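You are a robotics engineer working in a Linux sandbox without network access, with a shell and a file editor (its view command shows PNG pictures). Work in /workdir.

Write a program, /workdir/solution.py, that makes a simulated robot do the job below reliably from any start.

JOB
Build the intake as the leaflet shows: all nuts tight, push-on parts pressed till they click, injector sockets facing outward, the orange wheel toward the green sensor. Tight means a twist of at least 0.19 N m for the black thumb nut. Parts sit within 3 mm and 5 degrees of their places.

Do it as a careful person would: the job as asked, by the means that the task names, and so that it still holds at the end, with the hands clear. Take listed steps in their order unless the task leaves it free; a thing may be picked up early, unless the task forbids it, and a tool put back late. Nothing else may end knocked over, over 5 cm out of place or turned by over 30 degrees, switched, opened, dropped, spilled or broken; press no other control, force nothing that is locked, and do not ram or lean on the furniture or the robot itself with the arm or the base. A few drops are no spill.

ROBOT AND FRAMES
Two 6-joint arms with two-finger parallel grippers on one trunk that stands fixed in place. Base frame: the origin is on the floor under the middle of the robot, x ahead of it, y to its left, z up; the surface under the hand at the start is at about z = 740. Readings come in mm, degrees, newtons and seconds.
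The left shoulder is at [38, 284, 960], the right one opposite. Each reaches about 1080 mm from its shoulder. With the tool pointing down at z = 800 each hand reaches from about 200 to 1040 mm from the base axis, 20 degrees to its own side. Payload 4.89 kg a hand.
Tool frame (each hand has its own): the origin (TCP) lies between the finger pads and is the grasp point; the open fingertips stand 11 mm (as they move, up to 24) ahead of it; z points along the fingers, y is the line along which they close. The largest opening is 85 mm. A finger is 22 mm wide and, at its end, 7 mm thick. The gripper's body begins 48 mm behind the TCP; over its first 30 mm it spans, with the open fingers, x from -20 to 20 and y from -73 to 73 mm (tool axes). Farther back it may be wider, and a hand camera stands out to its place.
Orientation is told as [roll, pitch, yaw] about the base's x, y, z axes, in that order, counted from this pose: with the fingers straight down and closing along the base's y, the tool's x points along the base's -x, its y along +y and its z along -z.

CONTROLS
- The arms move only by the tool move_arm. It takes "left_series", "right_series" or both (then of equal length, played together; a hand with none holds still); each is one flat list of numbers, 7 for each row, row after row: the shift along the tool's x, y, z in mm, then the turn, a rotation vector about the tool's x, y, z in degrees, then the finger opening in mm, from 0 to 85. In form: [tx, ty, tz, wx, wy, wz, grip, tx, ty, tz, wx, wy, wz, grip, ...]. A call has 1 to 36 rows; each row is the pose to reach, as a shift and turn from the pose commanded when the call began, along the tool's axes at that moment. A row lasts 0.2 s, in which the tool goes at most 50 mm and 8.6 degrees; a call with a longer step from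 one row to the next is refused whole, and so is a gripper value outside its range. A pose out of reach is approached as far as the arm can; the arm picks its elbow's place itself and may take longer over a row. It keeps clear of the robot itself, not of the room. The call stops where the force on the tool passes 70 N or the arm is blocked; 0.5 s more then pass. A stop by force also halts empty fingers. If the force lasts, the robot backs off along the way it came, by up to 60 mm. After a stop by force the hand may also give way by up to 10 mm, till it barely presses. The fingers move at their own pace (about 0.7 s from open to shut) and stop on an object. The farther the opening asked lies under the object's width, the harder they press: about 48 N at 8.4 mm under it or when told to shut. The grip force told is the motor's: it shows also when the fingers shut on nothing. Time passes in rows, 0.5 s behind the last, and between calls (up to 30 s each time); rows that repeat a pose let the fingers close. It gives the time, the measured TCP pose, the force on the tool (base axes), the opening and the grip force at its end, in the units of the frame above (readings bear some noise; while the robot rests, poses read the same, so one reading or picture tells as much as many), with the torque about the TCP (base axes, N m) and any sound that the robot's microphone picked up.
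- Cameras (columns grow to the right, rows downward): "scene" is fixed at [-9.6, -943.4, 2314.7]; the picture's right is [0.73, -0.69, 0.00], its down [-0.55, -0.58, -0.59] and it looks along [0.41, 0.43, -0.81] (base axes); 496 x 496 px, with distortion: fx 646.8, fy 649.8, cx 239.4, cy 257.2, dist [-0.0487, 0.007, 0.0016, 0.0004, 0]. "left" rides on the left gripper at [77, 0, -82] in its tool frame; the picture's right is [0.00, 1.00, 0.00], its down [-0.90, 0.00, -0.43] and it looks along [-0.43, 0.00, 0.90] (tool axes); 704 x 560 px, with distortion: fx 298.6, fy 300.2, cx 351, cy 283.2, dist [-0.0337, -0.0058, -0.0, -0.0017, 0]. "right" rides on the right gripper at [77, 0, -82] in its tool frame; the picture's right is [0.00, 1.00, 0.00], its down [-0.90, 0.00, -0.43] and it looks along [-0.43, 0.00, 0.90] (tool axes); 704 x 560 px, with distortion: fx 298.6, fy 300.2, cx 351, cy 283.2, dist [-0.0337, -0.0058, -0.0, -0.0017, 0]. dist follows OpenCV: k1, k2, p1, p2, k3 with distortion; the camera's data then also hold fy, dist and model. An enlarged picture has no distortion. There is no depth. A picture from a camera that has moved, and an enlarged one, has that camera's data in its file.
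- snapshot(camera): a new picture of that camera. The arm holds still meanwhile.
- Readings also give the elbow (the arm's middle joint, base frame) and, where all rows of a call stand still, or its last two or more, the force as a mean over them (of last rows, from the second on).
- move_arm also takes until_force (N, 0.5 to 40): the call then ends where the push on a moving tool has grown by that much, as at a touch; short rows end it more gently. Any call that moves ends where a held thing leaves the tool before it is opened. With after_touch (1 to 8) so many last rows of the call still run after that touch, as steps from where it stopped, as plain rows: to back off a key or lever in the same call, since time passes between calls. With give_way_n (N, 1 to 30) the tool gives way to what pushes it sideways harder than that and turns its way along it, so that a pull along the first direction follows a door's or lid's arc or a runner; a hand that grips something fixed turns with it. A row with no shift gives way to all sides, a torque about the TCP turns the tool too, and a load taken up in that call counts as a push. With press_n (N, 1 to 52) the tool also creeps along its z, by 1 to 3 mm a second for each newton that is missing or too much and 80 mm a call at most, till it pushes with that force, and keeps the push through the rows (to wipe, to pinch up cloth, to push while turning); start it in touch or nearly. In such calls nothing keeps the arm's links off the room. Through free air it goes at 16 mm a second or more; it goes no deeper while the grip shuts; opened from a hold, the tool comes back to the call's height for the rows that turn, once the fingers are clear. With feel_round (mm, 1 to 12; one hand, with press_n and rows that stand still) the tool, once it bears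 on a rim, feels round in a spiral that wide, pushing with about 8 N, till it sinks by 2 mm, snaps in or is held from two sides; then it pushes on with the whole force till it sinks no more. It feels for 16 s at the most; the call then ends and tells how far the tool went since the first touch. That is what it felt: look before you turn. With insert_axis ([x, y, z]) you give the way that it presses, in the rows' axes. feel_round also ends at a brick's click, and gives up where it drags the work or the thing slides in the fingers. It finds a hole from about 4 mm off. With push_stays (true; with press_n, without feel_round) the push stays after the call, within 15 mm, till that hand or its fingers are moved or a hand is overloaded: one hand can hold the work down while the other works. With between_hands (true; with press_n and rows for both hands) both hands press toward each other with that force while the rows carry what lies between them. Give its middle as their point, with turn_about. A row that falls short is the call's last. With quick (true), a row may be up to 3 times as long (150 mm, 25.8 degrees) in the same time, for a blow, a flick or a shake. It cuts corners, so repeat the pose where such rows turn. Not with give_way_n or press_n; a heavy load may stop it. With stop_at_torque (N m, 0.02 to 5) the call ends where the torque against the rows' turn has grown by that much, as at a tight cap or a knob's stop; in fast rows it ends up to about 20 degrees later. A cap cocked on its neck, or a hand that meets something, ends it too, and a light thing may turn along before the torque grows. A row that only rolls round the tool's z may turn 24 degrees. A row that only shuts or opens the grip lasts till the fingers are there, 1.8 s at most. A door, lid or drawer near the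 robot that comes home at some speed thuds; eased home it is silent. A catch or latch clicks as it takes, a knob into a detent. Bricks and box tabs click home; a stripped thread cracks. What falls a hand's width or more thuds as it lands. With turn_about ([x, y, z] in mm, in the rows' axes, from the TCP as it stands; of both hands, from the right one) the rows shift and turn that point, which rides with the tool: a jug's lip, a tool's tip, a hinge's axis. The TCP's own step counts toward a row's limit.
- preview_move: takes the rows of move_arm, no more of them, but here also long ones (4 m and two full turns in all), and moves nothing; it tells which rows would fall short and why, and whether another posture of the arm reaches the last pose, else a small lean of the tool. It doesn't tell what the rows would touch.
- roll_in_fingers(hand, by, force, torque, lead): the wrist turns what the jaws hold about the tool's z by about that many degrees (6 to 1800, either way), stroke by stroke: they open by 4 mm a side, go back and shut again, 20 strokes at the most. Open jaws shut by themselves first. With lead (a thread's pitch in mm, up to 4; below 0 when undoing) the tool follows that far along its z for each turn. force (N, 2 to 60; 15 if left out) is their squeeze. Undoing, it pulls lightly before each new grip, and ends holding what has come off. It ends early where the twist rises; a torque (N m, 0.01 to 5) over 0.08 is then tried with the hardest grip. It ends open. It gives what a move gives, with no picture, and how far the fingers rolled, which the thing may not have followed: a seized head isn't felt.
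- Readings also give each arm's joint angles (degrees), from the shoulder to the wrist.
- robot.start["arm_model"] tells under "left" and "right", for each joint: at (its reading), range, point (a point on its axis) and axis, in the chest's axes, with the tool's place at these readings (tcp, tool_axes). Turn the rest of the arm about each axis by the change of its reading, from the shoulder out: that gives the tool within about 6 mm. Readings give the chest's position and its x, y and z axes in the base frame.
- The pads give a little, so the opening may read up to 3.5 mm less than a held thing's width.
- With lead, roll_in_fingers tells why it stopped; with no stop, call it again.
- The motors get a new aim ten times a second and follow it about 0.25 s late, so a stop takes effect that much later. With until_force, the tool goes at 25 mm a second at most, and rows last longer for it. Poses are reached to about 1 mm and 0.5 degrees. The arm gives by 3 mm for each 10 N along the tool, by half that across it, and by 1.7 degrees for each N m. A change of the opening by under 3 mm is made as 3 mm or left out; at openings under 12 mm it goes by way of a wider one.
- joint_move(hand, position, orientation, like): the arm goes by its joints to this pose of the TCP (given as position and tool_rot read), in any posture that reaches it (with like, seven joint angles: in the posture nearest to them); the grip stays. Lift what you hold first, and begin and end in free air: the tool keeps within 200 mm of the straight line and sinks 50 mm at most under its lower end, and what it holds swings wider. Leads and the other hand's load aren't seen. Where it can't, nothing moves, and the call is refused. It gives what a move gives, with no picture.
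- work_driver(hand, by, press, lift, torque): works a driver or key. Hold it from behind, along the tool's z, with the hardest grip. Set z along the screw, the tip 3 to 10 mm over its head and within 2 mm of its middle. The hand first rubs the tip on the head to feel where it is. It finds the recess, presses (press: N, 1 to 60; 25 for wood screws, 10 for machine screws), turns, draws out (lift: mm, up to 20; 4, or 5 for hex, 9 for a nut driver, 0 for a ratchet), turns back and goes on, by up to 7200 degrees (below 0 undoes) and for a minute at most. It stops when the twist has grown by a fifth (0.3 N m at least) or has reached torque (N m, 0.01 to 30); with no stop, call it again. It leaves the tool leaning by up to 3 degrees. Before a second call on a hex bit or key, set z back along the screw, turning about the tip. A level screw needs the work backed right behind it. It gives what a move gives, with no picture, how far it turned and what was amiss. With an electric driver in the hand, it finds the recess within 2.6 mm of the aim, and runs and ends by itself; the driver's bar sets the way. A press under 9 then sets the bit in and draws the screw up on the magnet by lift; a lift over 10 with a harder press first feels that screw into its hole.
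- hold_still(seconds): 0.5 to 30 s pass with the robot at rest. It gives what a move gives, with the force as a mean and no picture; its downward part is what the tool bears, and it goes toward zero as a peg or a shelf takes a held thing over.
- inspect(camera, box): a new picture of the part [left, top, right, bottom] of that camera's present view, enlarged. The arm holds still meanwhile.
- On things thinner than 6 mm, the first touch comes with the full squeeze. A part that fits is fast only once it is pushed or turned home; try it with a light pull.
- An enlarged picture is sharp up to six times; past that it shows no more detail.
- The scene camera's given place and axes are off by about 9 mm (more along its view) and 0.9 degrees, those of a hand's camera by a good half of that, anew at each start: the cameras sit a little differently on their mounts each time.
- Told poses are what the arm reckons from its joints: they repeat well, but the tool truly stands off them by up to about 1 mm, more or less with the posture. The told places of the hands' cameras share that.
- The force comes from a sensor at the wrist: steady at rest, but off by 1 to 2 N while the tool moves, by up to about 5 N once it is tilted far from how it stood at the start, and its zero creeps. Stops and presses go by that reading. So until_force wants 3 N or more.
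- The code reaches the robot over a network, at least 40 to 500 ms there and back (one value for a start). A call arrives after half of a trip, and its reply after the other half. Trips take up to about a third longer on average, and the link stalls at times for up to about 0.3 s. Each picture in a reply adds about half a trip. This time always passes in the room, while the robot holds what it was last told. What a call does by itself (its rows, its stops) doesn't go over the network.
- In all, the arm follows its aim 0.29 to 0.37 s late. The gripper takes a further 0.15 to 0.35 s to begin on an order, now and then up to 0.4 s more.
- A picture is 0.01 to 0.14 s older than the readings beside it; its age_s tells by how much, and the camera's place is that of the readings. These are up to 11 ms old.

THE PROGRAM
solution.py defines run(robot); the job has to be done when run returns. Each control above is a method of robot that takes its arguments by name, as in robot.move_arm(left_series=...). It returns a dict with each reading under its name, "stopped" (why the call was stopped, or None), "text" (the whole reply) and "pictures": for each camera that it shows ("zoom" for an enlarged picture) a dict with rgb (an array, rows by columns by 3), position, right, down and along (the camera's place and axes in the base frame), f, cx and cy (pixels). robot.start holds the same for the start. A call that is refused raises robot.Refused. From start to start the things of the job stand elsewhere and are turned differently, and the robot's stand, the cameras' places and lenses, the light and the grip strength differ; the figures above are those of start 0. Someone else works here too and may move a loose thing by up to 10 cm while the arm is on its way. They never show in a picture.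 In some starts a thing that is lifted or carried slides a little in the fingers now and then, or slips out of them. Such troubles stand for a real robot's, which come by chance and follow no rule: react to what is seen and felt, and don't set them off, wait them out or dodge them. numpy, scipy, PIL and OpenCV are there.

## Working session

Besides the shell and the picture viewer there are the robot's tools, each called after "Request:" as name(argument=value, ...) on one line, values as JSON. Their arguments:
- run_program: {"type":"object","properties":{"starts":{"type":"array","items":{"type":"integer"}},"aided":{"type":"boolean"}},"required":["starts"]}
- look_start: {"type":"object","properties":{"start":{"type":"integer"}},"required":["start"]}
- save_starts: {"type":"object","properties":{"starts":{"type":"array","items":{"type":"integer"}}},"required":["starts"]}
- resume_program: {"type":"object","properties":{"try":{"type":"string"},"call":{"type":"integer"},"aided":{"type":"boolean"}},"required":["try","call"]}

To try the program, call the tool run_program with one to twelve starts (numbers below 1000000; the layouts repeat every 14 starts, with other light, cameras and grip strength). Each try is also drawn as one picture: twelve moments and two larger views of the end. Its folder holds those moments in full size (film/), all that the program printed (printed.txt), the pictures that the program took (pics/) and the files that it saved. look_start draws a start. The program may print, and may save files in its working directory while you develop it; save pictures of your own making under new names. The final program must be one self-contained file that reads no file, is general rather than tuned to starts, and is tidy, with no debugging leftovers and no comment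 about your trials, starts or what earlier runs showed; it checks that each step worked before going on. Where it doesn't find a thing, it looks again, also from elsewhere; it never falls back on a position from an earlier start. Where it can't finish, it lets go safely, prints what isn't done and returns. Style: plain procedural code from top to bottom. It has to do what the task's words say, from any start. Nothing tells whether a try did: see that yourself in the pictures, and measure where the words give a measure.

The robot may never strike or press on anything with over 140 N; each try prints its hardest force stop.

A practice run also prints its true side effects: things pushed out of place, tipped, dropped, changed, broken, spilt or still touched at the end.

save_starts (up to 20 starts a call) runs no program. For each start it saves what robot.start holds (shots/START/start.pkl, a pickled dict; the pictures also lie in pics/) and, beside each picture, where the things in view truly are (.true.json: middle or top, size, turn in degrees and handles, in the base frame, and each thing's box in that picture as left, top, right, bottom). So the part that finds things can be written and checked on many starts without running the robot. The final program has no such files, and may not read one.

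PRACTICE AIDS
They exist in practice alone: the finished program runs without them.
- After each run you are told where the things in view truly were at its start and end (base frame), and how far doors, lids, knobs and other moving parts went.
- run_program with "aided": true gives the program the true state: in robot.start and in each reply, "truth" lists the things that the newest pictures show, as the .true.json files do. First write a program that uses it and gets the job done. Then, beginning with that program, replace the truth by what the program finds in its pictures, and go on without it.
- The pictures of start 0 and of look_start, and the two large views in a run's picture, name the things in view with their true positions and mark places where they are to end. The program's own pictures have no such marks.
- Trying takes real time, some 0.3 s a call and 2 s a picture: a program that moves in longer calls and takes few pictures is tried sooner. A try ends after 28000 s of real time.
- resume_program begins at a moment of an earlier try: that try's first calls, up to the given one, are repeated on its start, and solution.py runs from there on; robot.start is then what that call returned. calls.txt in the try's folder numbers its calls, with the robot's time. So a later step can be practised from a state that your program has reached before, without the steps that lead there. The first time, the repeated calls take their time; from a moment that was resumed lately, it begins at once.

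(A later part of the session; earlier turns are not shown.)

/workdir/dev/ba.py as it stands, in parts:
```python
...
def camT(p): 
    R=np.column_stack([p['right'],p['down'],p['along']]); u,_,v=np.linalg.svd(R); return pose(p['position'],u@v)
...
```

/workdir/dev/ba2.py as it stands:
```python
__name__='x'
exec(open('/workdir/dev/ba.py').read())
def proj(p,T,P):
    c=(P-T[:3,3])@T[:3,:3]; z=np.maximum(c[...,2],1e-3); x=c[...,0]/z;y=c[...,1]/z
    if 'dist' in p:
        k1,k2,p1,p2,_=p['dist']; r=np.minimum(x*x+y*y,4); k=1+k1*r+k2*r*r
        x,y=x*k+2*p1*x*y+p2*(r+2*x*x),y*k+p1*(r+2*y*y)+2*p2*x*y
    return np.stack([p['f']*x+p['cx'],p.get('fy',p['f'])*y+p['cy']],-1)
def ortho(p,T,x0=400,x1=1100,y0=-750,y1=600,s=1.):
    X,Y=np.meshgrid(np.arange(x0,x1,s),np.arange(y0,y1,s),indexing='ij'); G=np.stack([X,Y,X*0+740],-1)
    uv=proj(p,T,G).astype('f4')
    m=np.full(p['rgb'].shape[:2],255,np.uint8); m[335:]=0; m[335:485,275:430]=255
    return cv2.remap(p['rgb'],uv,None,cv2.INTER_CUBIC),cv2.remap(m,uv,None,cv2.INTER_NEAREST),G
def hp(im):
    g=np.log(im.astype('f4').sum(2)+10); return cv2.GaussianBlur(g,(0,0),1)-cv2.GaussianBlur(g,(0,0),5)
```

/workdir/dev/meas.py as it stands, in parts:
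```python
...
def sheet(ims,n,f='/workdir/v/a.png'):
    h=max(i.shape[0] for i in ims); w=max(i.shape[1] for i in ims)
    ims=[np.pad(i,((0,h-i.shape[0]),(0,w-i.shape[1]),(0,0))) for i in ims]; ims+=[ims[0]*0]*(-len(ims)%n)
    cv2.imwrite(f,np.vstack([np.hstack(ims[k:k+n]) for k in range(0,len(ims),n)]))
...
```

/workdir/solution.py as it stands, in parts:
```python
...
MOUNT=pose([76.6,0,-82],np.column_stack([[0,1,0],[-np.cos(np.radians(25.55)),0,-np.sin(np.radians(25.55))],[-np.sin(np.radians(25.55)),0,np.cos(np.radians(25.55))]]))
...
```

View /workdir/v/a.png

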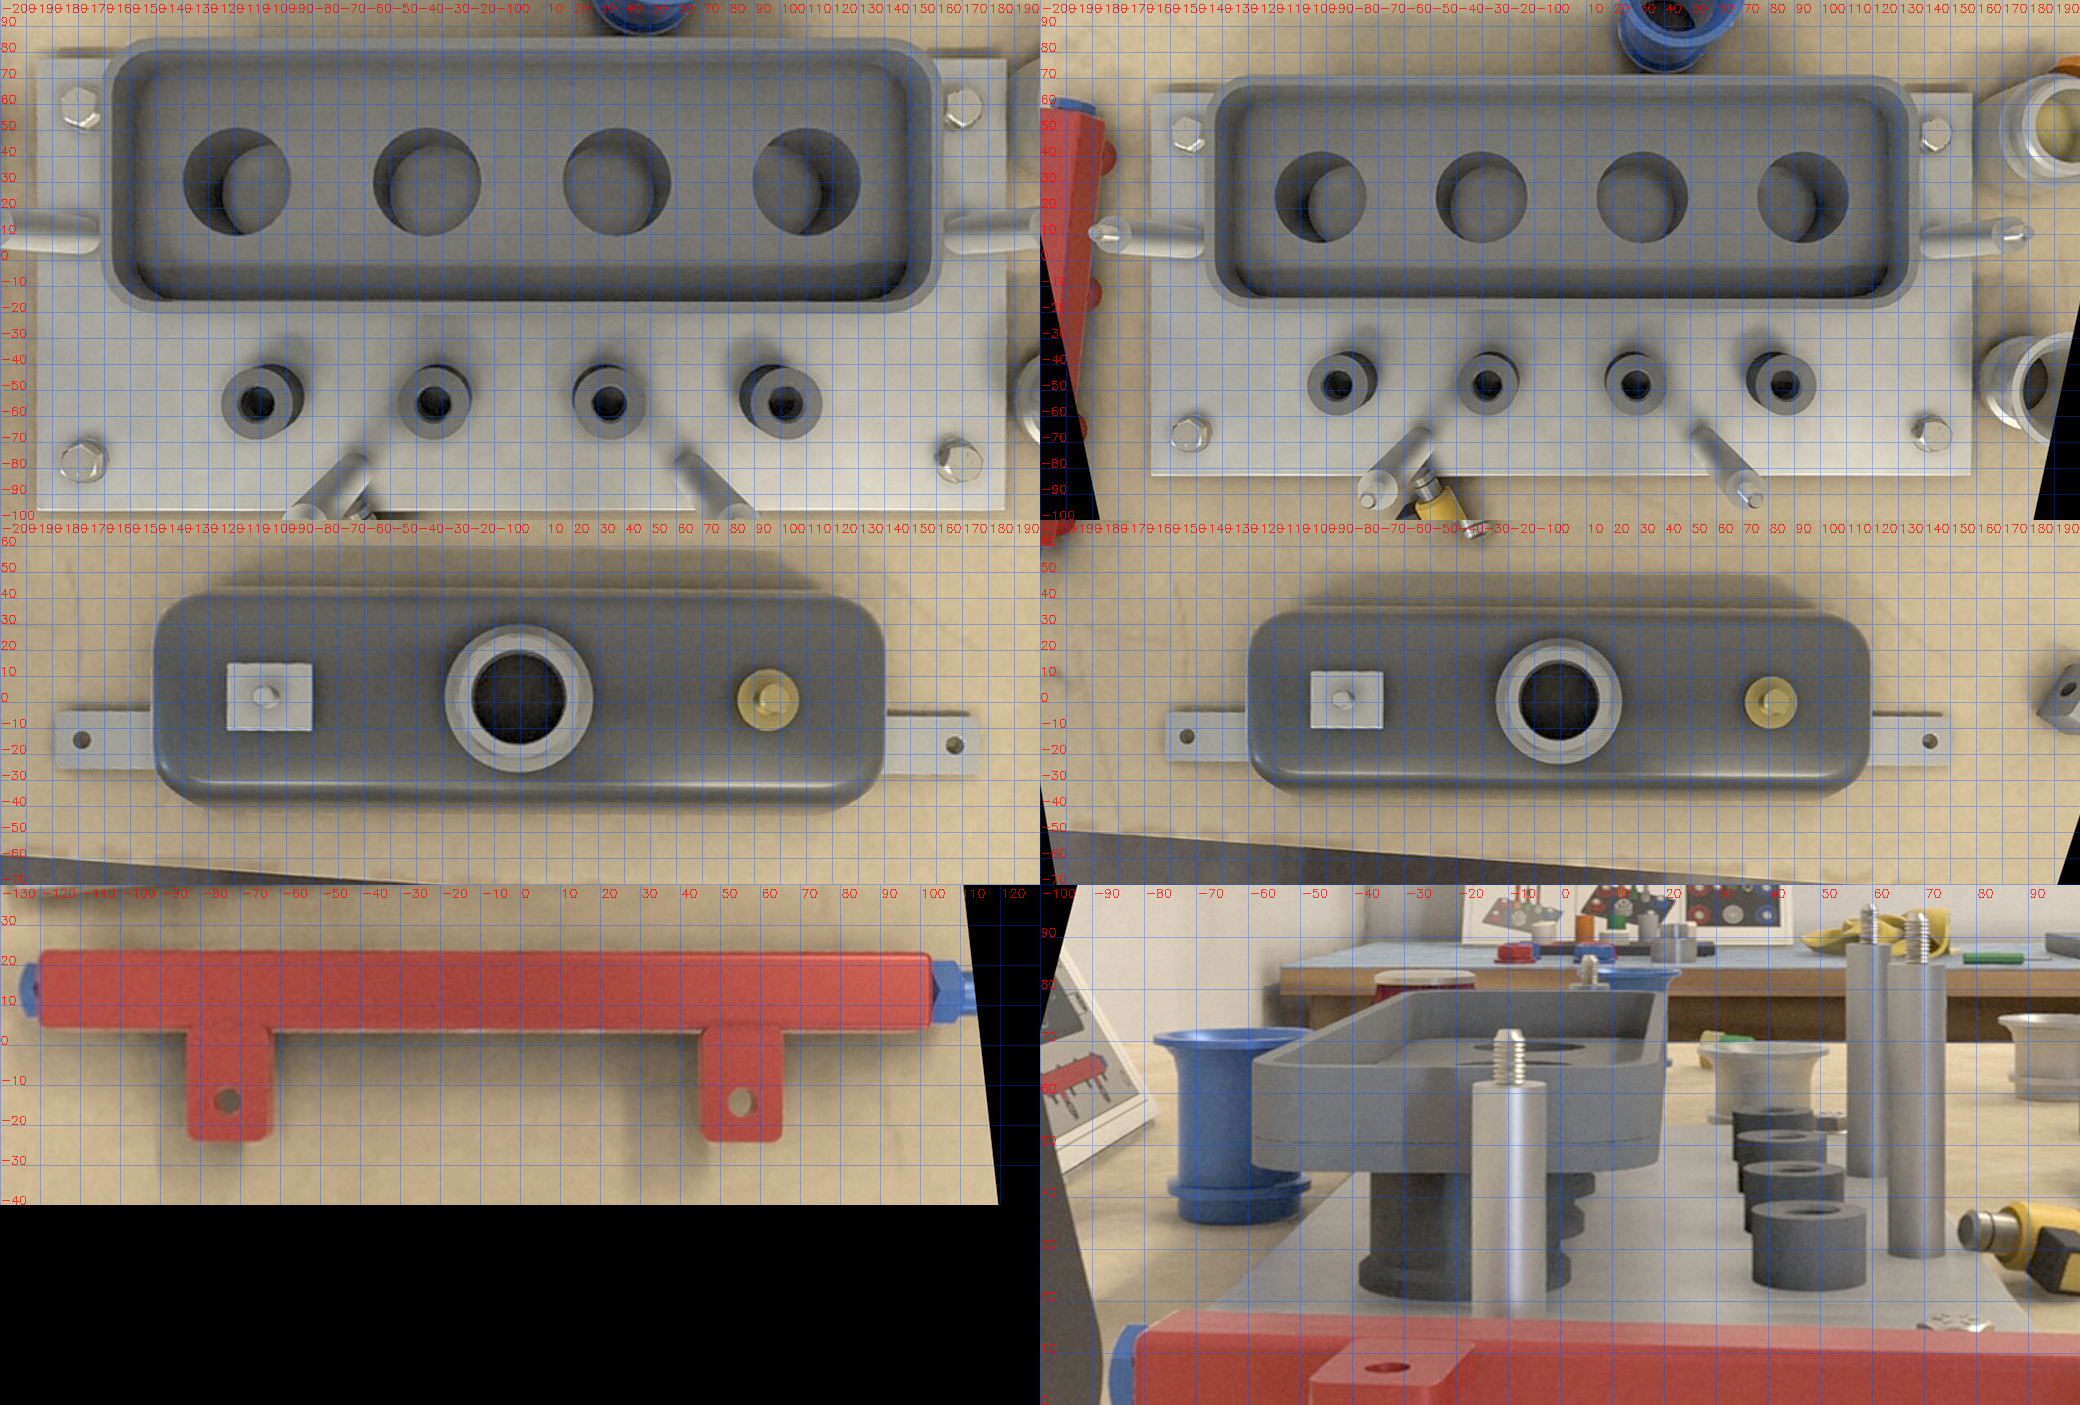

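```bash
cd /workdir && mkdir -p src
cat > src/10_geometry.py <<'E'
# ---------------------------------------------------------------- geometry

X, Y, Z = np.eye(3)
inv = np.linalg.inv
norm = np.linalg.norm


def unit(v):
    v = np.asarray(v, float)
    return v / np.maximum(norm(v, axis=-1, keepdims=True), 1e-9)


def rot(degrees):
    """Rotation matrix of a rotation vector in degrees."""
    return cv2.Rodrigues(np.radians(np.asarray(degrees, float)))[0]


def rotvec(R):
    return np.degrees(Rotation.from_matrix(R[:3, :3]).as_rotvec())


def pose(p=(0, 0, 0), R=None):
    T = np.eye(4)
    T[:3, 3] = p
    if R is not None:
        T[:3, :3] = R
    return T


def turn(degrees):
    return pose(R=rot(degrees))


def shifted(T, by):
    return pose(T[:3, 3] + by, T[:3, :3])


def apply(T, points):
    return np.asarray(points, float) @ T[:3, :3].T + T[:3, 3]


def angle(a, b):
    return np.degrees(np.arccos(np.clip(unit(a) @ unit(b), -1, 1)))


def heading(v):
    return np.degrees(np.arctan2(v[1], v[0]))


def aligning(a, b):
    """The smallest rotation that takes direction a to direction b."""
    return rot(unit(np.cross(a, b)) * angle(a, b))


def outline(half_x, half_y, corner):
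    """Corners of a rounded rectangle, a circle if all three measures are equal."""
    if corner == 0:
        return np.array([[1, 1], [-1, 1], [-1, -1], [1, -1]]) * [half_x, half_y]
    if half_x == half_y == corner:
        a = np.radians(np.arange(0, 360, 10))
        return corner * np.c_[np.cos(a), np.sin(a)]
    a = np.radians(np.arange(4)[:, None] * 90 + np.linspace(0, 90, 7)).ravel()
    centres = np.repeat(outline(half_x - corner, half_y - corner, 0), 7, axis=0)
    return centres + corner * np.c_[np.cos(a), np.sin(a)]


def solid(colour, low, high, z0, z1, at):
    """A convex piece between two outlines at the heights z0 and z1 of the frame `at`."""
    a, b = outline(*low), outline(*high)
    a, b = apply(at, np.c_[a, np.full(len(a), z0)]), apply(at, np.c_[b, np.full(len(b), z1)])
    normals = np.vstack([unit(np.cross(np.roll(a, -1, 0) - a, b - a)), -at[:3, 2], at[:3, 2]])
    offsets = (normals * np.vstack([a, a[0], b[0]])).sum(1)
    centre = (a + b).mean(0) / 2
    return dict(colour=colour, rings=(a, b), normals=normals, offsets=offsets, centre=centre,
                radius=norm(np.vstack([a, b]) - centre, axis=1).max())


def block(colour, xs, ys, zs, corner=0, taper=0):
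    half = np.array([xs[1] - xs[0], ys[1] - ys[0]]) / 2
    at = pose([np.mean(xs), np.mean(ys), 0])
    return [solid(colour, (*half, corner), (*(half - taper), corner), *zs, at)]


def lathe(colour, profile, at=(0, 0, 0), axis=Z):
    """The pieces of a turned shape, from its (height, radius) profile."""
    frame = pose(at, aligning(Z, axis))
    return [solid(colour, (r0,) * 3, (r1,) * 3, z0, z1, frame)
            for (z0, r0), (z1, r1) in zip(profile, profile[1:]) if z1 > z0]


def ring(colour, radius, at, facing=1):
    """A hole or a painted disc on a face that looks up (1) or down (-1)."""
    return [dict(colour=colour, hole=np.c_[outline(radius, radius, radius), np.zeros(36)] + at,
                 at=np.array(at, float), size=radius, normal=Z * facing)]


def edge_samples(pieces, step):
    """Points on all edges: place, direction and the normals of the two faces that meet there."""
    rows = []
    for piece in pieces:
        if 'hole' in piece:
            a = piece['hole'][::1 if piece['size'] > 3 * step else 2]
            n = np.tile(piece['normal'], (len(a), 1))
            rows.append(np.stack([a, unit(np.roll(a, -1, 0) - np.roll(a, 1, 0)), n, n], 1))
            continue
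        (a, b), n = piece['rings'], piece['normals']
        sides = n[:-2]
        for start, end, n1, n2 in ((a, np.roll(a, -1, 0), sides, sides * 0 + n[-2]),
                                   (b, np.roll(b, -1, 0), sides, sides * 0 + n[-1]),
                                   (a, b, sides, np.roll(sides, 1, 0))):
            steps = norm(end - start, axis=1) / step
            marks = np.cumsum(steps) if end is not b else np.cumsum(np.ceil(steps))
            s = np.arange(0.5, marks[-1])
            i = np.searchsorted(marks, s)
            t = (marks[i] - s) / np.diff(marks, prepend=0)[i]
            rows.append(np.stack([end[i] + (start - end)[i] * t[:, None], unit(end - start)[i], n1[i], n2[i]], 1))
    return np.concatenate(rows)


def depth_in(pieces, points):
    """How far each point lies inside the pieces; below zero outside."""
    return np.max([(p['offsets'] - points @ p['normals'].T).min(1) for p in pieces], axis=0)


def surface_samples(pieces, step):
    """Points spread over the outer surface, with their normals and colours."""
    solids = [p for p in pieces if 'rings' in p]
    random = np.random.default_rng(0)
    points, normals, colours = [], [], []
    for piece in solids:
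        a, b = piece['rings']
        a2, b2, count = np.roll(a, -1, 0), np.roll(b, -1, 0), len(a)
        triangles = np.concatenate([np.stack(t, 1) for t in (
            (a, a2, b), (a2, b2, b), (a, a2, a * 0 + a.mean(0)), (b, b2, b * 0 + b.mean(0)))])
        faces = np.r_[np.arange(count), np.arange(count), [count] * count, [count + 1] * count]
        area = np.cumsum(norm(np.cross(*(triangles[:, 1:] - triangles[:, :1]).swapaxes(0, 1)), axis=1)) / 2
        i = np.searchsorted(area, np.arange(0.5 * step ** 2, area[-1], step ** 2))
        points.append((random.dirichlet([1, 1, 1], len(i))[:, :, None] * triangles[i]).sum(1))
        normals.append(piece['normals'][faces[i]])
        colours += [piece['colour']] * len(i)
    points, normals, colours = np.vstack(points), np.vstack(normals), np.array(colours, dtype=object)
    for piece in pieces:
        if 'hole' in piece:
            offset = points - piece['at']
            colours[(abs(offset[:, 2]) < 0.1) & (norm(offset, axis=1) < piece['size'])] = piece['colour']
    outer = depth_in(solids, points + 0.2 * normals) < 0
    return points[outer], normals[outer], colours[outer]


def hidden(solids, points, eye):
    """Which of the points the solids hide from the eye."""
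    result = np.zeros(len(points), bool)
    rays = eye - points
    directions = unit(rays)
    for piece in solids:
        offset = piece['centre'] - points
        along = np.maximum((offset * directions).sum(1), 0)
        i = np.flatnonzero(~result & ((offset ** 2).sum(1) - along ** 2 < piece['radius'] ** 2))
        if len(i):
            room = piece['offsets'] - 0.15 - points[i] @ piece['normals'].T
            rate = rays[i] @ piece['normals'].T + 1e-9
            t = room / rate
            result[i] = np.where(rate < 0, t, 0).max(1).clip(0) < np.where(rate > 0, t, 1).min(1).clip(None, 1)
    return result
E
cat > dev/dims.py <<'E'
exec(open('/workdir/dev/meas.py').read())
exec(open('/workdir/src/10_geometry.py').read())
import sys
ROW=(96,32,-32,-96)
SRC={
'base':"""block('steel',({-121},{51}),(-{185:a},{185:a}),(0,{10}))+sum((lathe('slate',[(10,{13:b}),({26:c},{13:b})],({-78:d},y,0))+ring('dark',{6.3:e},({-78:d},y,{26:c}))
 +lathe('dark',[(10,{23:r1}),({16:z1},{23:r1}),({16:z1},{21:r2}),({44:g},{21:r2})],(0,y,0))+ring('dark',{18:f},(0,y,{48:h})) for y in ROW),[])
 +block('slate',(-{44:i},{44:i}),(-{139:j},{139:j}),({44:g},{48:h}),{18:k})
 +block('slate',(-{44:i},-{40:l}),(-121,121),({48:h},{62:m}))+block('slate',({40:l},{44:i}),(-121,121),({48:h},{62:m}))
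 +block('slate',(-26,26),(-{139:j},-{135:n}),({48:h},{62:m}))+block('slate',(-26,26),({135:n},{139:j}),({48:h},{62:m}))
 +sum((lathe('steel',[(10,{6.5:o}),({80:p},{6.5:o}),({80:p},3),({92:q}-2,3),({92:q},1.8)],({-106:r},s*{64:s},0))+lathe('steel',[(10,{7:t}),({62:u},{7:t}),({62:u},3),({72:v}-2,3),({72:v},1.8)],({-17:w},s*{168:x},0)) for s in (1,-1)),[])""",
'cover':"""block('dark',(-{44:a},{44:a}),(-{139:b},{139:b}),(0,{42:c}),{18},{7})+lathe('steel',[({42:c},{24:d}),({48:e},{24:d}),({48:e},{19.5:f}),({56.5},{19.5:f}),({58:g},{18})])+ring('dark',{15.5},(0,0,{58:g}))
 +block('steel',(-{11:h},{11:h}),({82:i}-{14:j},{82:i}+{14:j}),({42:c},{44:k}))+lathe('steel',[({44:k},{3.3:l}),({52:m}-1,{3.3:l}),({52:m},{3.3:l}-1)],(0,{82:i},0))
 +lathe('brass',[({42:c},{10:n}),({44:k},{10:n}),({44:k},{4.5:o}),({52:p}-1,{4.5:o}),({52:p},{4.5:o}-1)],(0,{-82},0))
 +block('steel',({-17:q}-{11:r},{-17:q}+{11:r}),(-{178:s},{178:s}),(0,{3:t}))+ring('steel',{3.4:u},({-17:q},{168:v},{3:t}))+ring('steel',{3.4:u},({-17:q},-{168:v},{3:t}))""",
'rail':"""block('red',(-{9.5:a},{9.5:a}),(-{111:b},{111:b}),({8:c},{27}))+sum((lathe('red',[(0,{7.5:d}),({8:c},{7.5:d})],(0,y,0)) for y in ROW),[])
 +sum((block('red',({-38:e},-9),(y-{10.5:f},y+{10.5:f}),({15:g},{22:h}),2)+ring('red',{3.4:i},({-28:j},y,{22:h})) for y in (64,-64)),[])
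 +lathe('blue',[(-135,{3.5}),(-130,{5.5:k}),({-119:l},{5.5:k}),({-119:l},{7.5:m}),({115},{7.5:m})],(0,0,{17.5}),Y)""",
'inj':"""lathe('steel',[(0,{4.5}),({1.5},{6:a}),({10:b},{6:a})])+lathe('slate',[({10:b},{8.5:c}),({22:d},{8.5:c})])+lathe('yellow',[({22:d},{8.5:c}),({38.5},{8.5:c}),({40:e},{7})])+lathe('slate',[({40:e},{5:f}),({50.5},{5:f}),({52},{4})])
 +block('dark',({-19.5},-7),(-{6.5:g},{6.5:g}),({28},{39}))""",
'nut':"""lathe('dark',[(0,{7:a}),({3:b},{7:a}),({3:b},{11.3:c}),({14.2},{11.3:c}),({15:d},{10.4})])+ring('dark',{4.2},(0,0,{15:d}))""",
'green':"""lathe('brass',[(0,{9.5:a}),({9:b},{9.5:a})])+lathe('green',[({9:b},{8.5:c}),({24.5},{8.5:c}),({26:d},{6.5})])+ring('dark',{4.2},(0,0,{26:d}))""",
'grey':"""block('slate',(-{10:a},{10:a}),(-{14:b},{14:b}),(0,{18:c}),2)+block('dark',(-{5:d},{5:d}),(-{5:e},{5:e}),({18:c},{25}))+ring('dark',{3.7},(0,0,0),-1)""",
'restr':"""lathe('white',[(0,{24.5:a}),({14},{24.5:a}),({17},{19.5}),({40},{14.5}),({44},{15}),({50},{23.5:b}),({54:c},{23.5:b}),({54:c},{19:d}),({62.5},{19:d}),({64},{17.5})])+ring('white',{21},(0,0,0),-1)""",
'throt':"""lathe('steel',[(0,{24:a}),({28:b},{24:a}),({28:b},{19.5:c}),({36.5},{19.5:c}),({38:d},{18})])+ring('brass',{15.5},(0,0,{38:d}))+lathe('orange',[({-34},{12.5:e}),({-29},{12.5:e})],(0,0,{20}),Y)""",
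'filter':"""lathe('dark',[(0,{24:a}),({10:b},{24:a}),({10:b},{28:c}),({14:d},{28:c})])+lathe('red',[({14:d},{27}),({58:e},{21.5})])+lathe('steel',[({58:e},{22:f}),({60},{22:f})])""",
'blue':"""lathe('blue',[(0,{17.5:a}),({8:b},{17.5:a}),({8:b},{20.5:c}),({11:d},{20.5:c}),({11:d},{18:e}),({42},{18:e}),({49},{20.5}),({52:f},{25:g}),({54:h},{25:g})])+ring('blue',{22.5},(0,0,{54:h}))""",
'silver':"""lathe('steel',[(0,{17.5:a}),({8:b},{17.5:a}),({8:b},{20.5:c}),({11:d},{20.5:c}),({11:d},{18:e}),({24},{18:e}),({31},{20.5}),({34:f},{25:g}),({36:h},{25:g})])+ring('steel',{22.5},(0,0,{36:h}))""",
'holder':"""block('white',(-{90:a},{90:a}),(-{20:b},{20:b}),(0,{12:c}))+sum((ring('slate',{6.3:d},(k*{44:e},0,{12:c})) for k in (-1.5,-.5,.5,1.5)),[])""",
}
import re
def parse(s):
    names={};x=[]
    def f(m):
        k=m.group(2) or len(x)
        if k not in names: names[k]=len(x); x.append(float(m.group(1)))
        return 'x[%d]'%names[k]
    return '('+re.sub(r'\{(-?[\d.]+)(?::(\w+))?\}',f,s)+')',np.array(x)
def lying(c,top,h,roll=0): 
    R=rot(Z*top)@rot(Y*90)@rot(Z*roll); return pose(np.array(c)-R@[0,0,h],R)
INIT={'base':(pose([808.5,-169.5,740]),('base','baseR','baseL')),'cover':(pose([572,-169,740],rot(Z*3.7)),('cover','coverR','coverC','coverL')),
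'rail':(pose([739,57,740],rot(Z*-96)),('rail','railA','railB')),'inj':(lying([625,186,748.5],161,26,-90),('inj',)),'nut':(pose([600,318,740]),('nut',)),
'green':(lying([736,-658,749],-163,13),('green',)),'grey':(lying([588,-404,750],-119,12.5),('grey',)),'restr':(lying([830,-473,764],-24,32),('restr',)),
'throt':(pose([832,-384,740],rot(Z*55)),('throt',)),'filter':(pose([876,-565,740]),('filter',)),'blue':(pose([785,-599,740]),('blue',)),'silver':(pose([592,-531,740]),('silver',)),'holder':(pose([775,171,740]),('holder',))}
FING=sum((block('dark',(-13,13),sorted((s*41,s*58)),(-30,13))+block('dark',(-20,20),sorted((s*10,s*75)),(-80,-28)) for s in (1,-1)),[])+block('dark',(-40,40),(-45,45),(-120,-48))
def vis(pcs,E,T,p):
    eye=apply(inv(T),p['T'][:3,3]); d=unit(eye-E[:,0]); a=(d*E[:,2]).sum(1); b=(d*E[:,3]).sum(1); sharp=(E[:,2]*E[:,3]).sum(1); 
    i=np.flatnonzero((a*b<0)|((a>0)&(b>0)&((sharp<.8)|(sharp>.99999))))
    i=i[~hidden([q for q in pcs if 'rings' in q],E[i,0],eye)]
    Tt=inv(camT(p)@inv(MOUNT)); i=i[~hidden(FING,apply(Tt@T,E[i,0]),apply(Tt,p['T'][:3,3]))]
    uv=proj(p,p['T'],apply(T,E[i,0])); return i[(uv>8).all(1)&(uv<[696,552]).all(1)]
def search(p,P,Tn,mm):
    uv=proj(p,p['T'],P); t=unit(proj(p,p['T'],P+.1*Tn)-uv); n=t[:,::-1]*[1,-1]; k=p['f']/((P-p['T'][:3,3])@p['T'][:3,2]); r=max(3,int(mm*np.median(k)))
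    s=np.arange(-r-1,r+1.1,.5); im=p.setdefault('g',cv2.GaussianBlur(np.sqrt(p['rgb'].astype('f4')),(0,0),.8))
    pr=sum(cv2.remap(im,(uv[:,None]+s[:,None]*n[:,None]+o*t[:,None]).astype('f4'),None,cv2.INTER_LINEAR) for o in(-2,0,2))/3
    g=norm(pr[:,2:]-pr[:,:-2],axis=2); s=s[1:-1]; pk=(g[:,1:-1]>=g[:,2:])&(g[:,1:-1]>g[:,:-2])
    sc=pk*np.minimum(g[:,1:-1],.5)*np.exp(-(s[1:-1]/r)**2*1.5); j=sc.argmax(1)+1; I=np.arange(len(P))
    d=s[j]+.25*(g[I,j-1]-g[I,j+1])/(g[I,j-1]-2*g[I,j]+g[I,j+1]-1e-9)
    return uv+n*d[:,None],n/k[:,None],np.clip(g[I,j]/.4,0,1)*(sc.max(1)>.08)
def fitdims(name):
    code,x0=parse(SRC[name]); code=compile(code,'m','eval'); T,tags=INIT[name]; V=[dict(p) for p in A if p['tag'] in tags]; x=x0.copy(); step=3.01 if name in('base','cover','rail','holder') else 1.01
    onz=name not in('inj','green','grey','restr')
    for it,mm in enumerate((5,4,3,2,1.5,1.5,1,1,.7,.5)):
        pcs=eval(code,globals()|{'x':x}); E=edge_samples(pcs,step); nx=len(x); D=np.zeros((len(E),3,nx))
        if it>3:
            for k in range(nx):
                y=x.copy(); y[k]+=1e-6; E2=edge_samples(eval(code,globals()|{'x':y}),step)
                if len(E2)==len(E): D[:,:,k]=np.clip((E2[:,0]-E[:,0])/1e-6,-3,3)
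        N=6+nx+2*len(V); H=np.zeros((N,N)); b=np.zeros(N); allr=[]
        for vi,p in enumerate(V):
            i=vis(pcs,E,T,p)
            if len(i)<5: continue
            P=apply(T,E[i,0]); tgt,n,w=search(p,P,E[i,1]@T[:3,:3].T,mm); uv=proj(p,p['T'],P); r=((tgt-uv)*n).sum(1)
            g=np.stack([((proj(p,p['T'],P+.01*e)-uv)*n).sum(1)/.01 for e in np.eye(3)],1)
            J=np.zeros((len(i),N)); J[:,:3]=g; J[:,3:6]=np.cross(P-T[:3,3],g)*np.pi/180; J[:,6:6+nx]=np.einsum('ia,iak->ik',g@T[:3,:3],D[i])
            if it>2: J[:,6+nx+2*vi:8+nx+2*vi]=n*(p['f']/norm(T[:3,3]-p['T'][:3,3]))
            w=w/(1+(r/(mm*.4))**2); H+=J.T@(J*w[:,None]); b+=J.T@(w*r); allr+=list(abs(r[w>.1])); p['uv']=uv; p['r']=r;p['w']=w
        H+=np.diag(np.r_[.1,.1,.1,[100 if onz else .1]*2,.1,[1]*nx,[10]*(2*len(V))]); b[6:6+nx]+=.3*(x0-x); d=np.linalg.solve(H,b)
        T=pose(T[:3,3]+d[:3],rot(d[3:6])@T[:3,:3]); x+=d[6:6+nx]
        for vi,p in enumerate(V): o=d[6+nx+2*vi:8+nx+2*vi]*p['f']/norm(T[:3,3]-p['T'][:3,3]); p['cx']+=o[0];p['cy']+=o[1]
    print(name,np.round(T[:3,3],1),np.round(T[:3,2],3),round(heading(T[:3,0]),1),'med %.2f'%np.median(allr)); print('  ',' '.join('%g>%.1f'%(a,b) for a,b in zip(x0,x)))
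    ims=[]
    for p in V:
        if 'uv' not in p: continue
        im=(255*(p['rgb'][:560,:,::-1]/255.)**.7).astype('u1').copy()
        for (u,v),r,w in zip(p['uv'],p['r'],p['w']): cv2.circle(im,(int(u*16),int(v*16)),20,(0,255,0) if w>.15 and abs(r)<.3 else (0,0,255),-1,cv2.LINE_AA,4)
        ims.append(cv2.resize(im,(470,374),interpolation=cv2.INTER_AREA))
    return T,ims
if len(sys.argv)>1:
    out=[];Ts={}
    for n in sys.argv[1:]:
        Ts[n],ims=fitdims(n); out+=[ims[0],ims[-1]] if len(sys.argv)>3 else ims
    sheet(out,4); pickle.dump(Ts,open('dev/Ts.pkl','wb'))
E
time python3 dev/dims.py base cover rail inj nut green grey restr throt filter blue silver holder
```

```text
base [ 808.6 -169.5  739.9] [ 0. -0.  1.] -0.0 med 0.14
   -121>-121.1 51>51.6 185>185.3 10>9.9 13>13.0 26>25.8 -78>-77.9 6.3>6.2 23>23.7 16>16.1 21>21.5 44>42.5 18>18.2 48>46.5 44>44.0 139>138.1 18>17.2 40>40.1 62>61.9 135>133.9 6.5>7.0 80>80.5 92>92.7 -106>-105.9 64>64.0 7>7.0 62>62.2 72>72.5 -17>-16.0 168>167.9
cover [ 572.8 -168.3  741.1] [-0.008 -0.001  1.   ] 3.6 med 0.11
   44>44.1 139>138.9 42>41.3 18>17.8 7>7.0 24>24.0 48>47.1 19.5>19.9 56.5>55.7 58>57.2 18>18.5 15.5>14.7 11>11.0 82>81.9 14>13.9 44>44.0 3.3>3.4 52>52.2 10>10.0 4.5>4.9 52>52.1 -82>-81.9 -17>-16.3 11>11.1 178>177.9 3>3.1 3.4>3.4 168>167.9
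rail [738.1  57.9 740.3] [-0.005 -0.024  1.   ] -96.1 med 0.19
   9.5>9.4 111>110.7 8>9.5 27>26.8 7.5>8.9 -38>-37.9 10.5>10.7 15>14.7 22>22.1 3.4>2.9 -28>-27.8 3.5>2.2 5.5>5.7 -119>-119.6 7.5>7.7 115>115.9 17.5>17.9
inj [650.5 177.8 746.6] [-0.952  0.306  0.003] 72.2 med 0.12
   4.5>4.4 1.5>1.1 6>6.0 10>10.1 8.5>8.2 22>21.5 38.5>38.6 40>40.1 7>7.1 5>5.1 50.5>50.4 52>51.6 4>3.9 -19.5>-19.7 6.5>6.6 28>27.6 39>38.8
nut [600.9 317.9 740.6] [-0.002 -0.002  1.   ] 0.3 med 0.06
   7>7.2 3>4.2 11.3>11.6 14.2>14.2 15>14.8 10.4>11.0 4.2>4.1
green [ 748.4 -655.3  748.4] [-0.978 -0.201  0.047] -171.5 med 0.13
   9.5>9.5 9>9.0 8.5>8.5 24.5>24.3 26>26.0 6.5>5.2 4.2>4.6
grey [ 594.3 -393.   750.9] [-0.49  -0.872 -0.02 ] 31.6 med 0.09
   10>9.8 14>13.9 18>17.0 5>4.6 5>5.6 25>25.0 3.7>3.8
restr [ 802.2 -460.4  764.8] [ 0.912 -0.41  -0.025] 178.3 med 0.06
   24.5>24.5 14>13.1 17>17.0 19.5>19.1 40>39.4 14.5>13.7 44>44.2 15>14.6 50>49.1 23.5>23.5 54>53.1 19>19.2 62.5>61.4 64>62.0 17.5>17.0 21>21.5
throt [ 832.4 -382.9  739.9] [ 0.005 -0.006  1.   ] 50.0 med 0.14
   24>23.8 28>28.1 19.5>19.3 36.5>36.0 38>37.6 18>18.4 15.5>15.4 -34>-33.0 12.5>12.7 -29>-28.4 20>19.2
filter [ 878.6 -566.9  740.2] [-0.013  0.017  1.   ] 2.3 med 0.15
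   24>24.1 10>11.0 28>27.9 14>14.6 27>27.9 58>58.9 21.5>22.1 22>22.4 60>59.1
blue [ 785.4 -598.6  740.5] [-0.001 -0.001  1.   ] 0.7 med 0.05
   17.5>17.7 8>7.5 20.5>21.0 11>10.7 18>17.9 42>41.7 49>49.9 20.5>20.6 52>51.4 25>25.0 54>53.6 22.5>21.9
silver [ 591.8 -530.9  740.7] [-0.    -0.001  1.   ] 2.0 med 0.05
   17.5>17.6 8>7.6 20.5>21.0 11>10.7 18>17.9 24>22.7 31>31.6 20.5>19.7 34>33.3 25>25.0 36>35.5 22.5>21.9
holder [772.3 174.9 740.5] [0.002 0.001 1.   ] -0.4 med 0.12
   90>90.8 20>20.1 12>13.6 6.3>5.6 44>44.1
real	0m11.086s
user	0m15.609s
sys	0m0.208s
```

View /workdir/v/a.png

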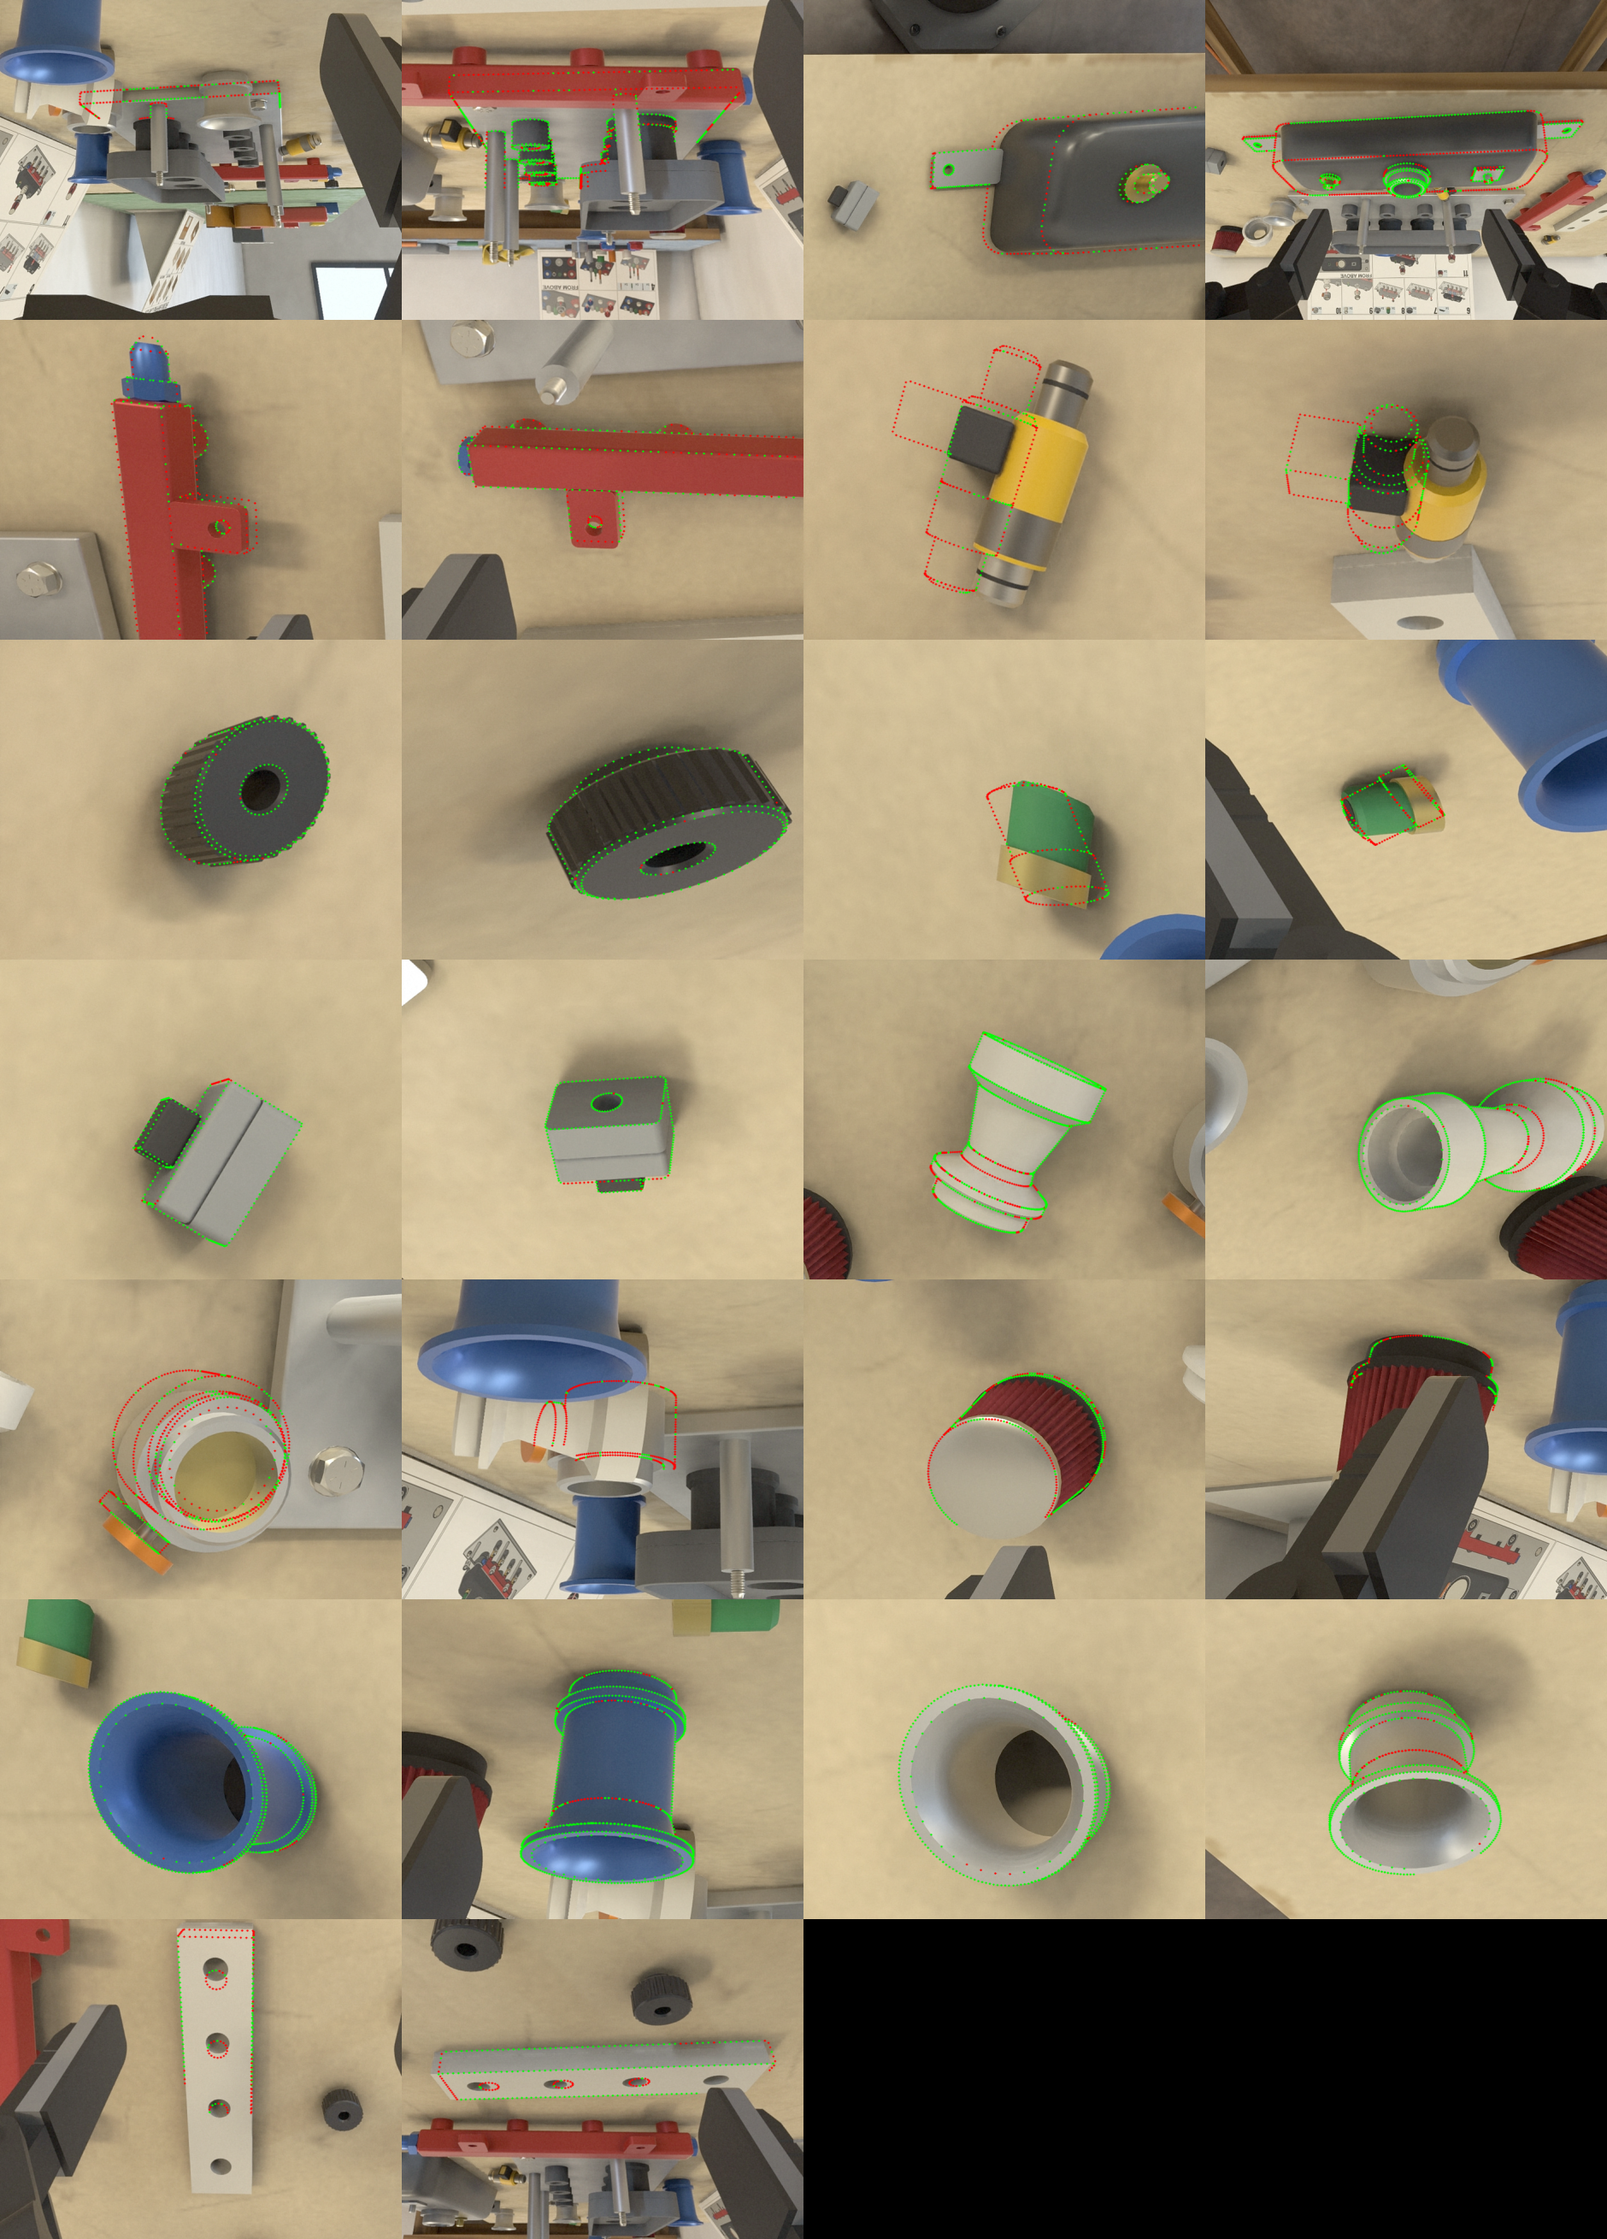

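```bash
cd /workdir && python3 - <<'E'
s=open('dev/dims.py').read()
s=s.replace("lying([625,186,748.5],161,26,-90)","lying([627.8,196.2,748.5],161,26,-90)").replace("[736,-658,749],-163","[736,-658,749],163").replace("pose([832,-384,740],rot(Z*55))","pose([837,-378,740],rot(Z*55))")
s=s.replace("pose([739,57,740],rot(Z*-96))","pose([739.5,56.5,740],rot(Z*-96))").replace("pose([775,171,740])","pose([769,174.9,740])").replace("[876,-565,740]","[878,-567,740]")
s=s.replace("({58:e},{21.5})])+lathe('steel',[({58:e},{22:f}),({60},{22:f})])","({59:e},{22})])+lathe('steel',[({59:e},{22.5:f}),({62},{22.5:f})])")
s=s.replace("(-{139:b},{139:b}),(0,{42:c}),{18},{7})","(-{136:b},{136:b}),(0,{42:c}),{18},{10})")
s=s.replace("    out=[];Ts={}","    out=[];Ts={}").replace("if len(sys.argv)>3 else ims","if len(sys.argv)>3 else ims").replace("out+=[ims[0],ims[-1]]","out+=[ims[0],ims[2]]")
open('dev/dims.py','w').write(s)
E
python3 dev/dims.py cover rail inj green throt filter holder; python3 -c "
import cv2; a=cv2.imread('v/a.png'); cv2.imwrite('v/a.png',cv2.resize(a,None,fx=.8,fy=.8,interpolation=cv2.INTER_AREA))"
```

```text
cover [ 572.5 -168.3  740.4] [-0.004 -0.001  1.   ] 3.6 med 0.11
   44>44.0 136>134.9 42>41.6 18>20.4 10>9.8 24>24.0 48>47.8 19.5>19.9 56.5>56.4 58>58.0 18>18.6 15.5>14.7 11>11.0 82>81.9 14>13.9 44>44.8 3.3>3.4 52>51.5 10>9.9 4.5>4.9 52>52.9 -82>-81.9 -17>-16.1 11>11.0 178>177.8 3>3.9 3.4>3.4 168>167.9
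rail [738.1  57.9 740.3] [-0.004 -0.021  1.   ] -96.1 med 0.19
   9.5>9.4 111>110.7 8>9.5 27>26.8 7.5>8.9 -38>-37.9 10.5>10.7 15>14.7 22>22.2 3.4>2.9 -28>-27.8 3.5>2.2 5.5>5.7 -119>-119.6 7.5>7.7 115>115.8 17.5>17.9
inj [653.7 188.2 748.8] [-0.947  0.32  -0.002] 71.4 med 0.04
   4.5>4.7 1.5>1.3 6>6.0 10>10.0 8.5>8.5 22>21.0 38.5>37.9 40>39.9 7>6.9 5>5.0 50.5>50.6 52>51.9 4>3.7 -19.5>-18.8 6.5>6.3 28>26.4 39>37.9
green [ 748.5 -661.1  750.5] [-0.954  0.292 -0.068] 23.5 med 0.05
   9.5>9.5 9>9.1 8.5>8.5 24.5>24.0 26>26.0 6.5>7.0 4.2>4.5
throt [ 836.9 -377.5  739.1] [-0.001  0.001  1.   ] 49.5 med 0.19
   24>23.6 28>27.9 19.5>19.4 36.5>36.3 38>38.0 18>18.1 15.5>15.3 -34>-33.1 12.5>12.4 -29>-28.5 20>19.7
filter [ 879.2 -567.7  740.2] [-0.01  0.02  1.  ] 1.2 med 0.17
   24>24.9 10>10.0 28>28.4 14>14.2 27>27.6 59>58.2 22>22.0 22.5>23.3 62>61.0
holder [768.7 175.5 741.4] [-0.003  0.003  1.   ] 0.1 med 0.05
   90>91.6 20>20.0 12>13.2 6.3>6.8 44>45.8
```

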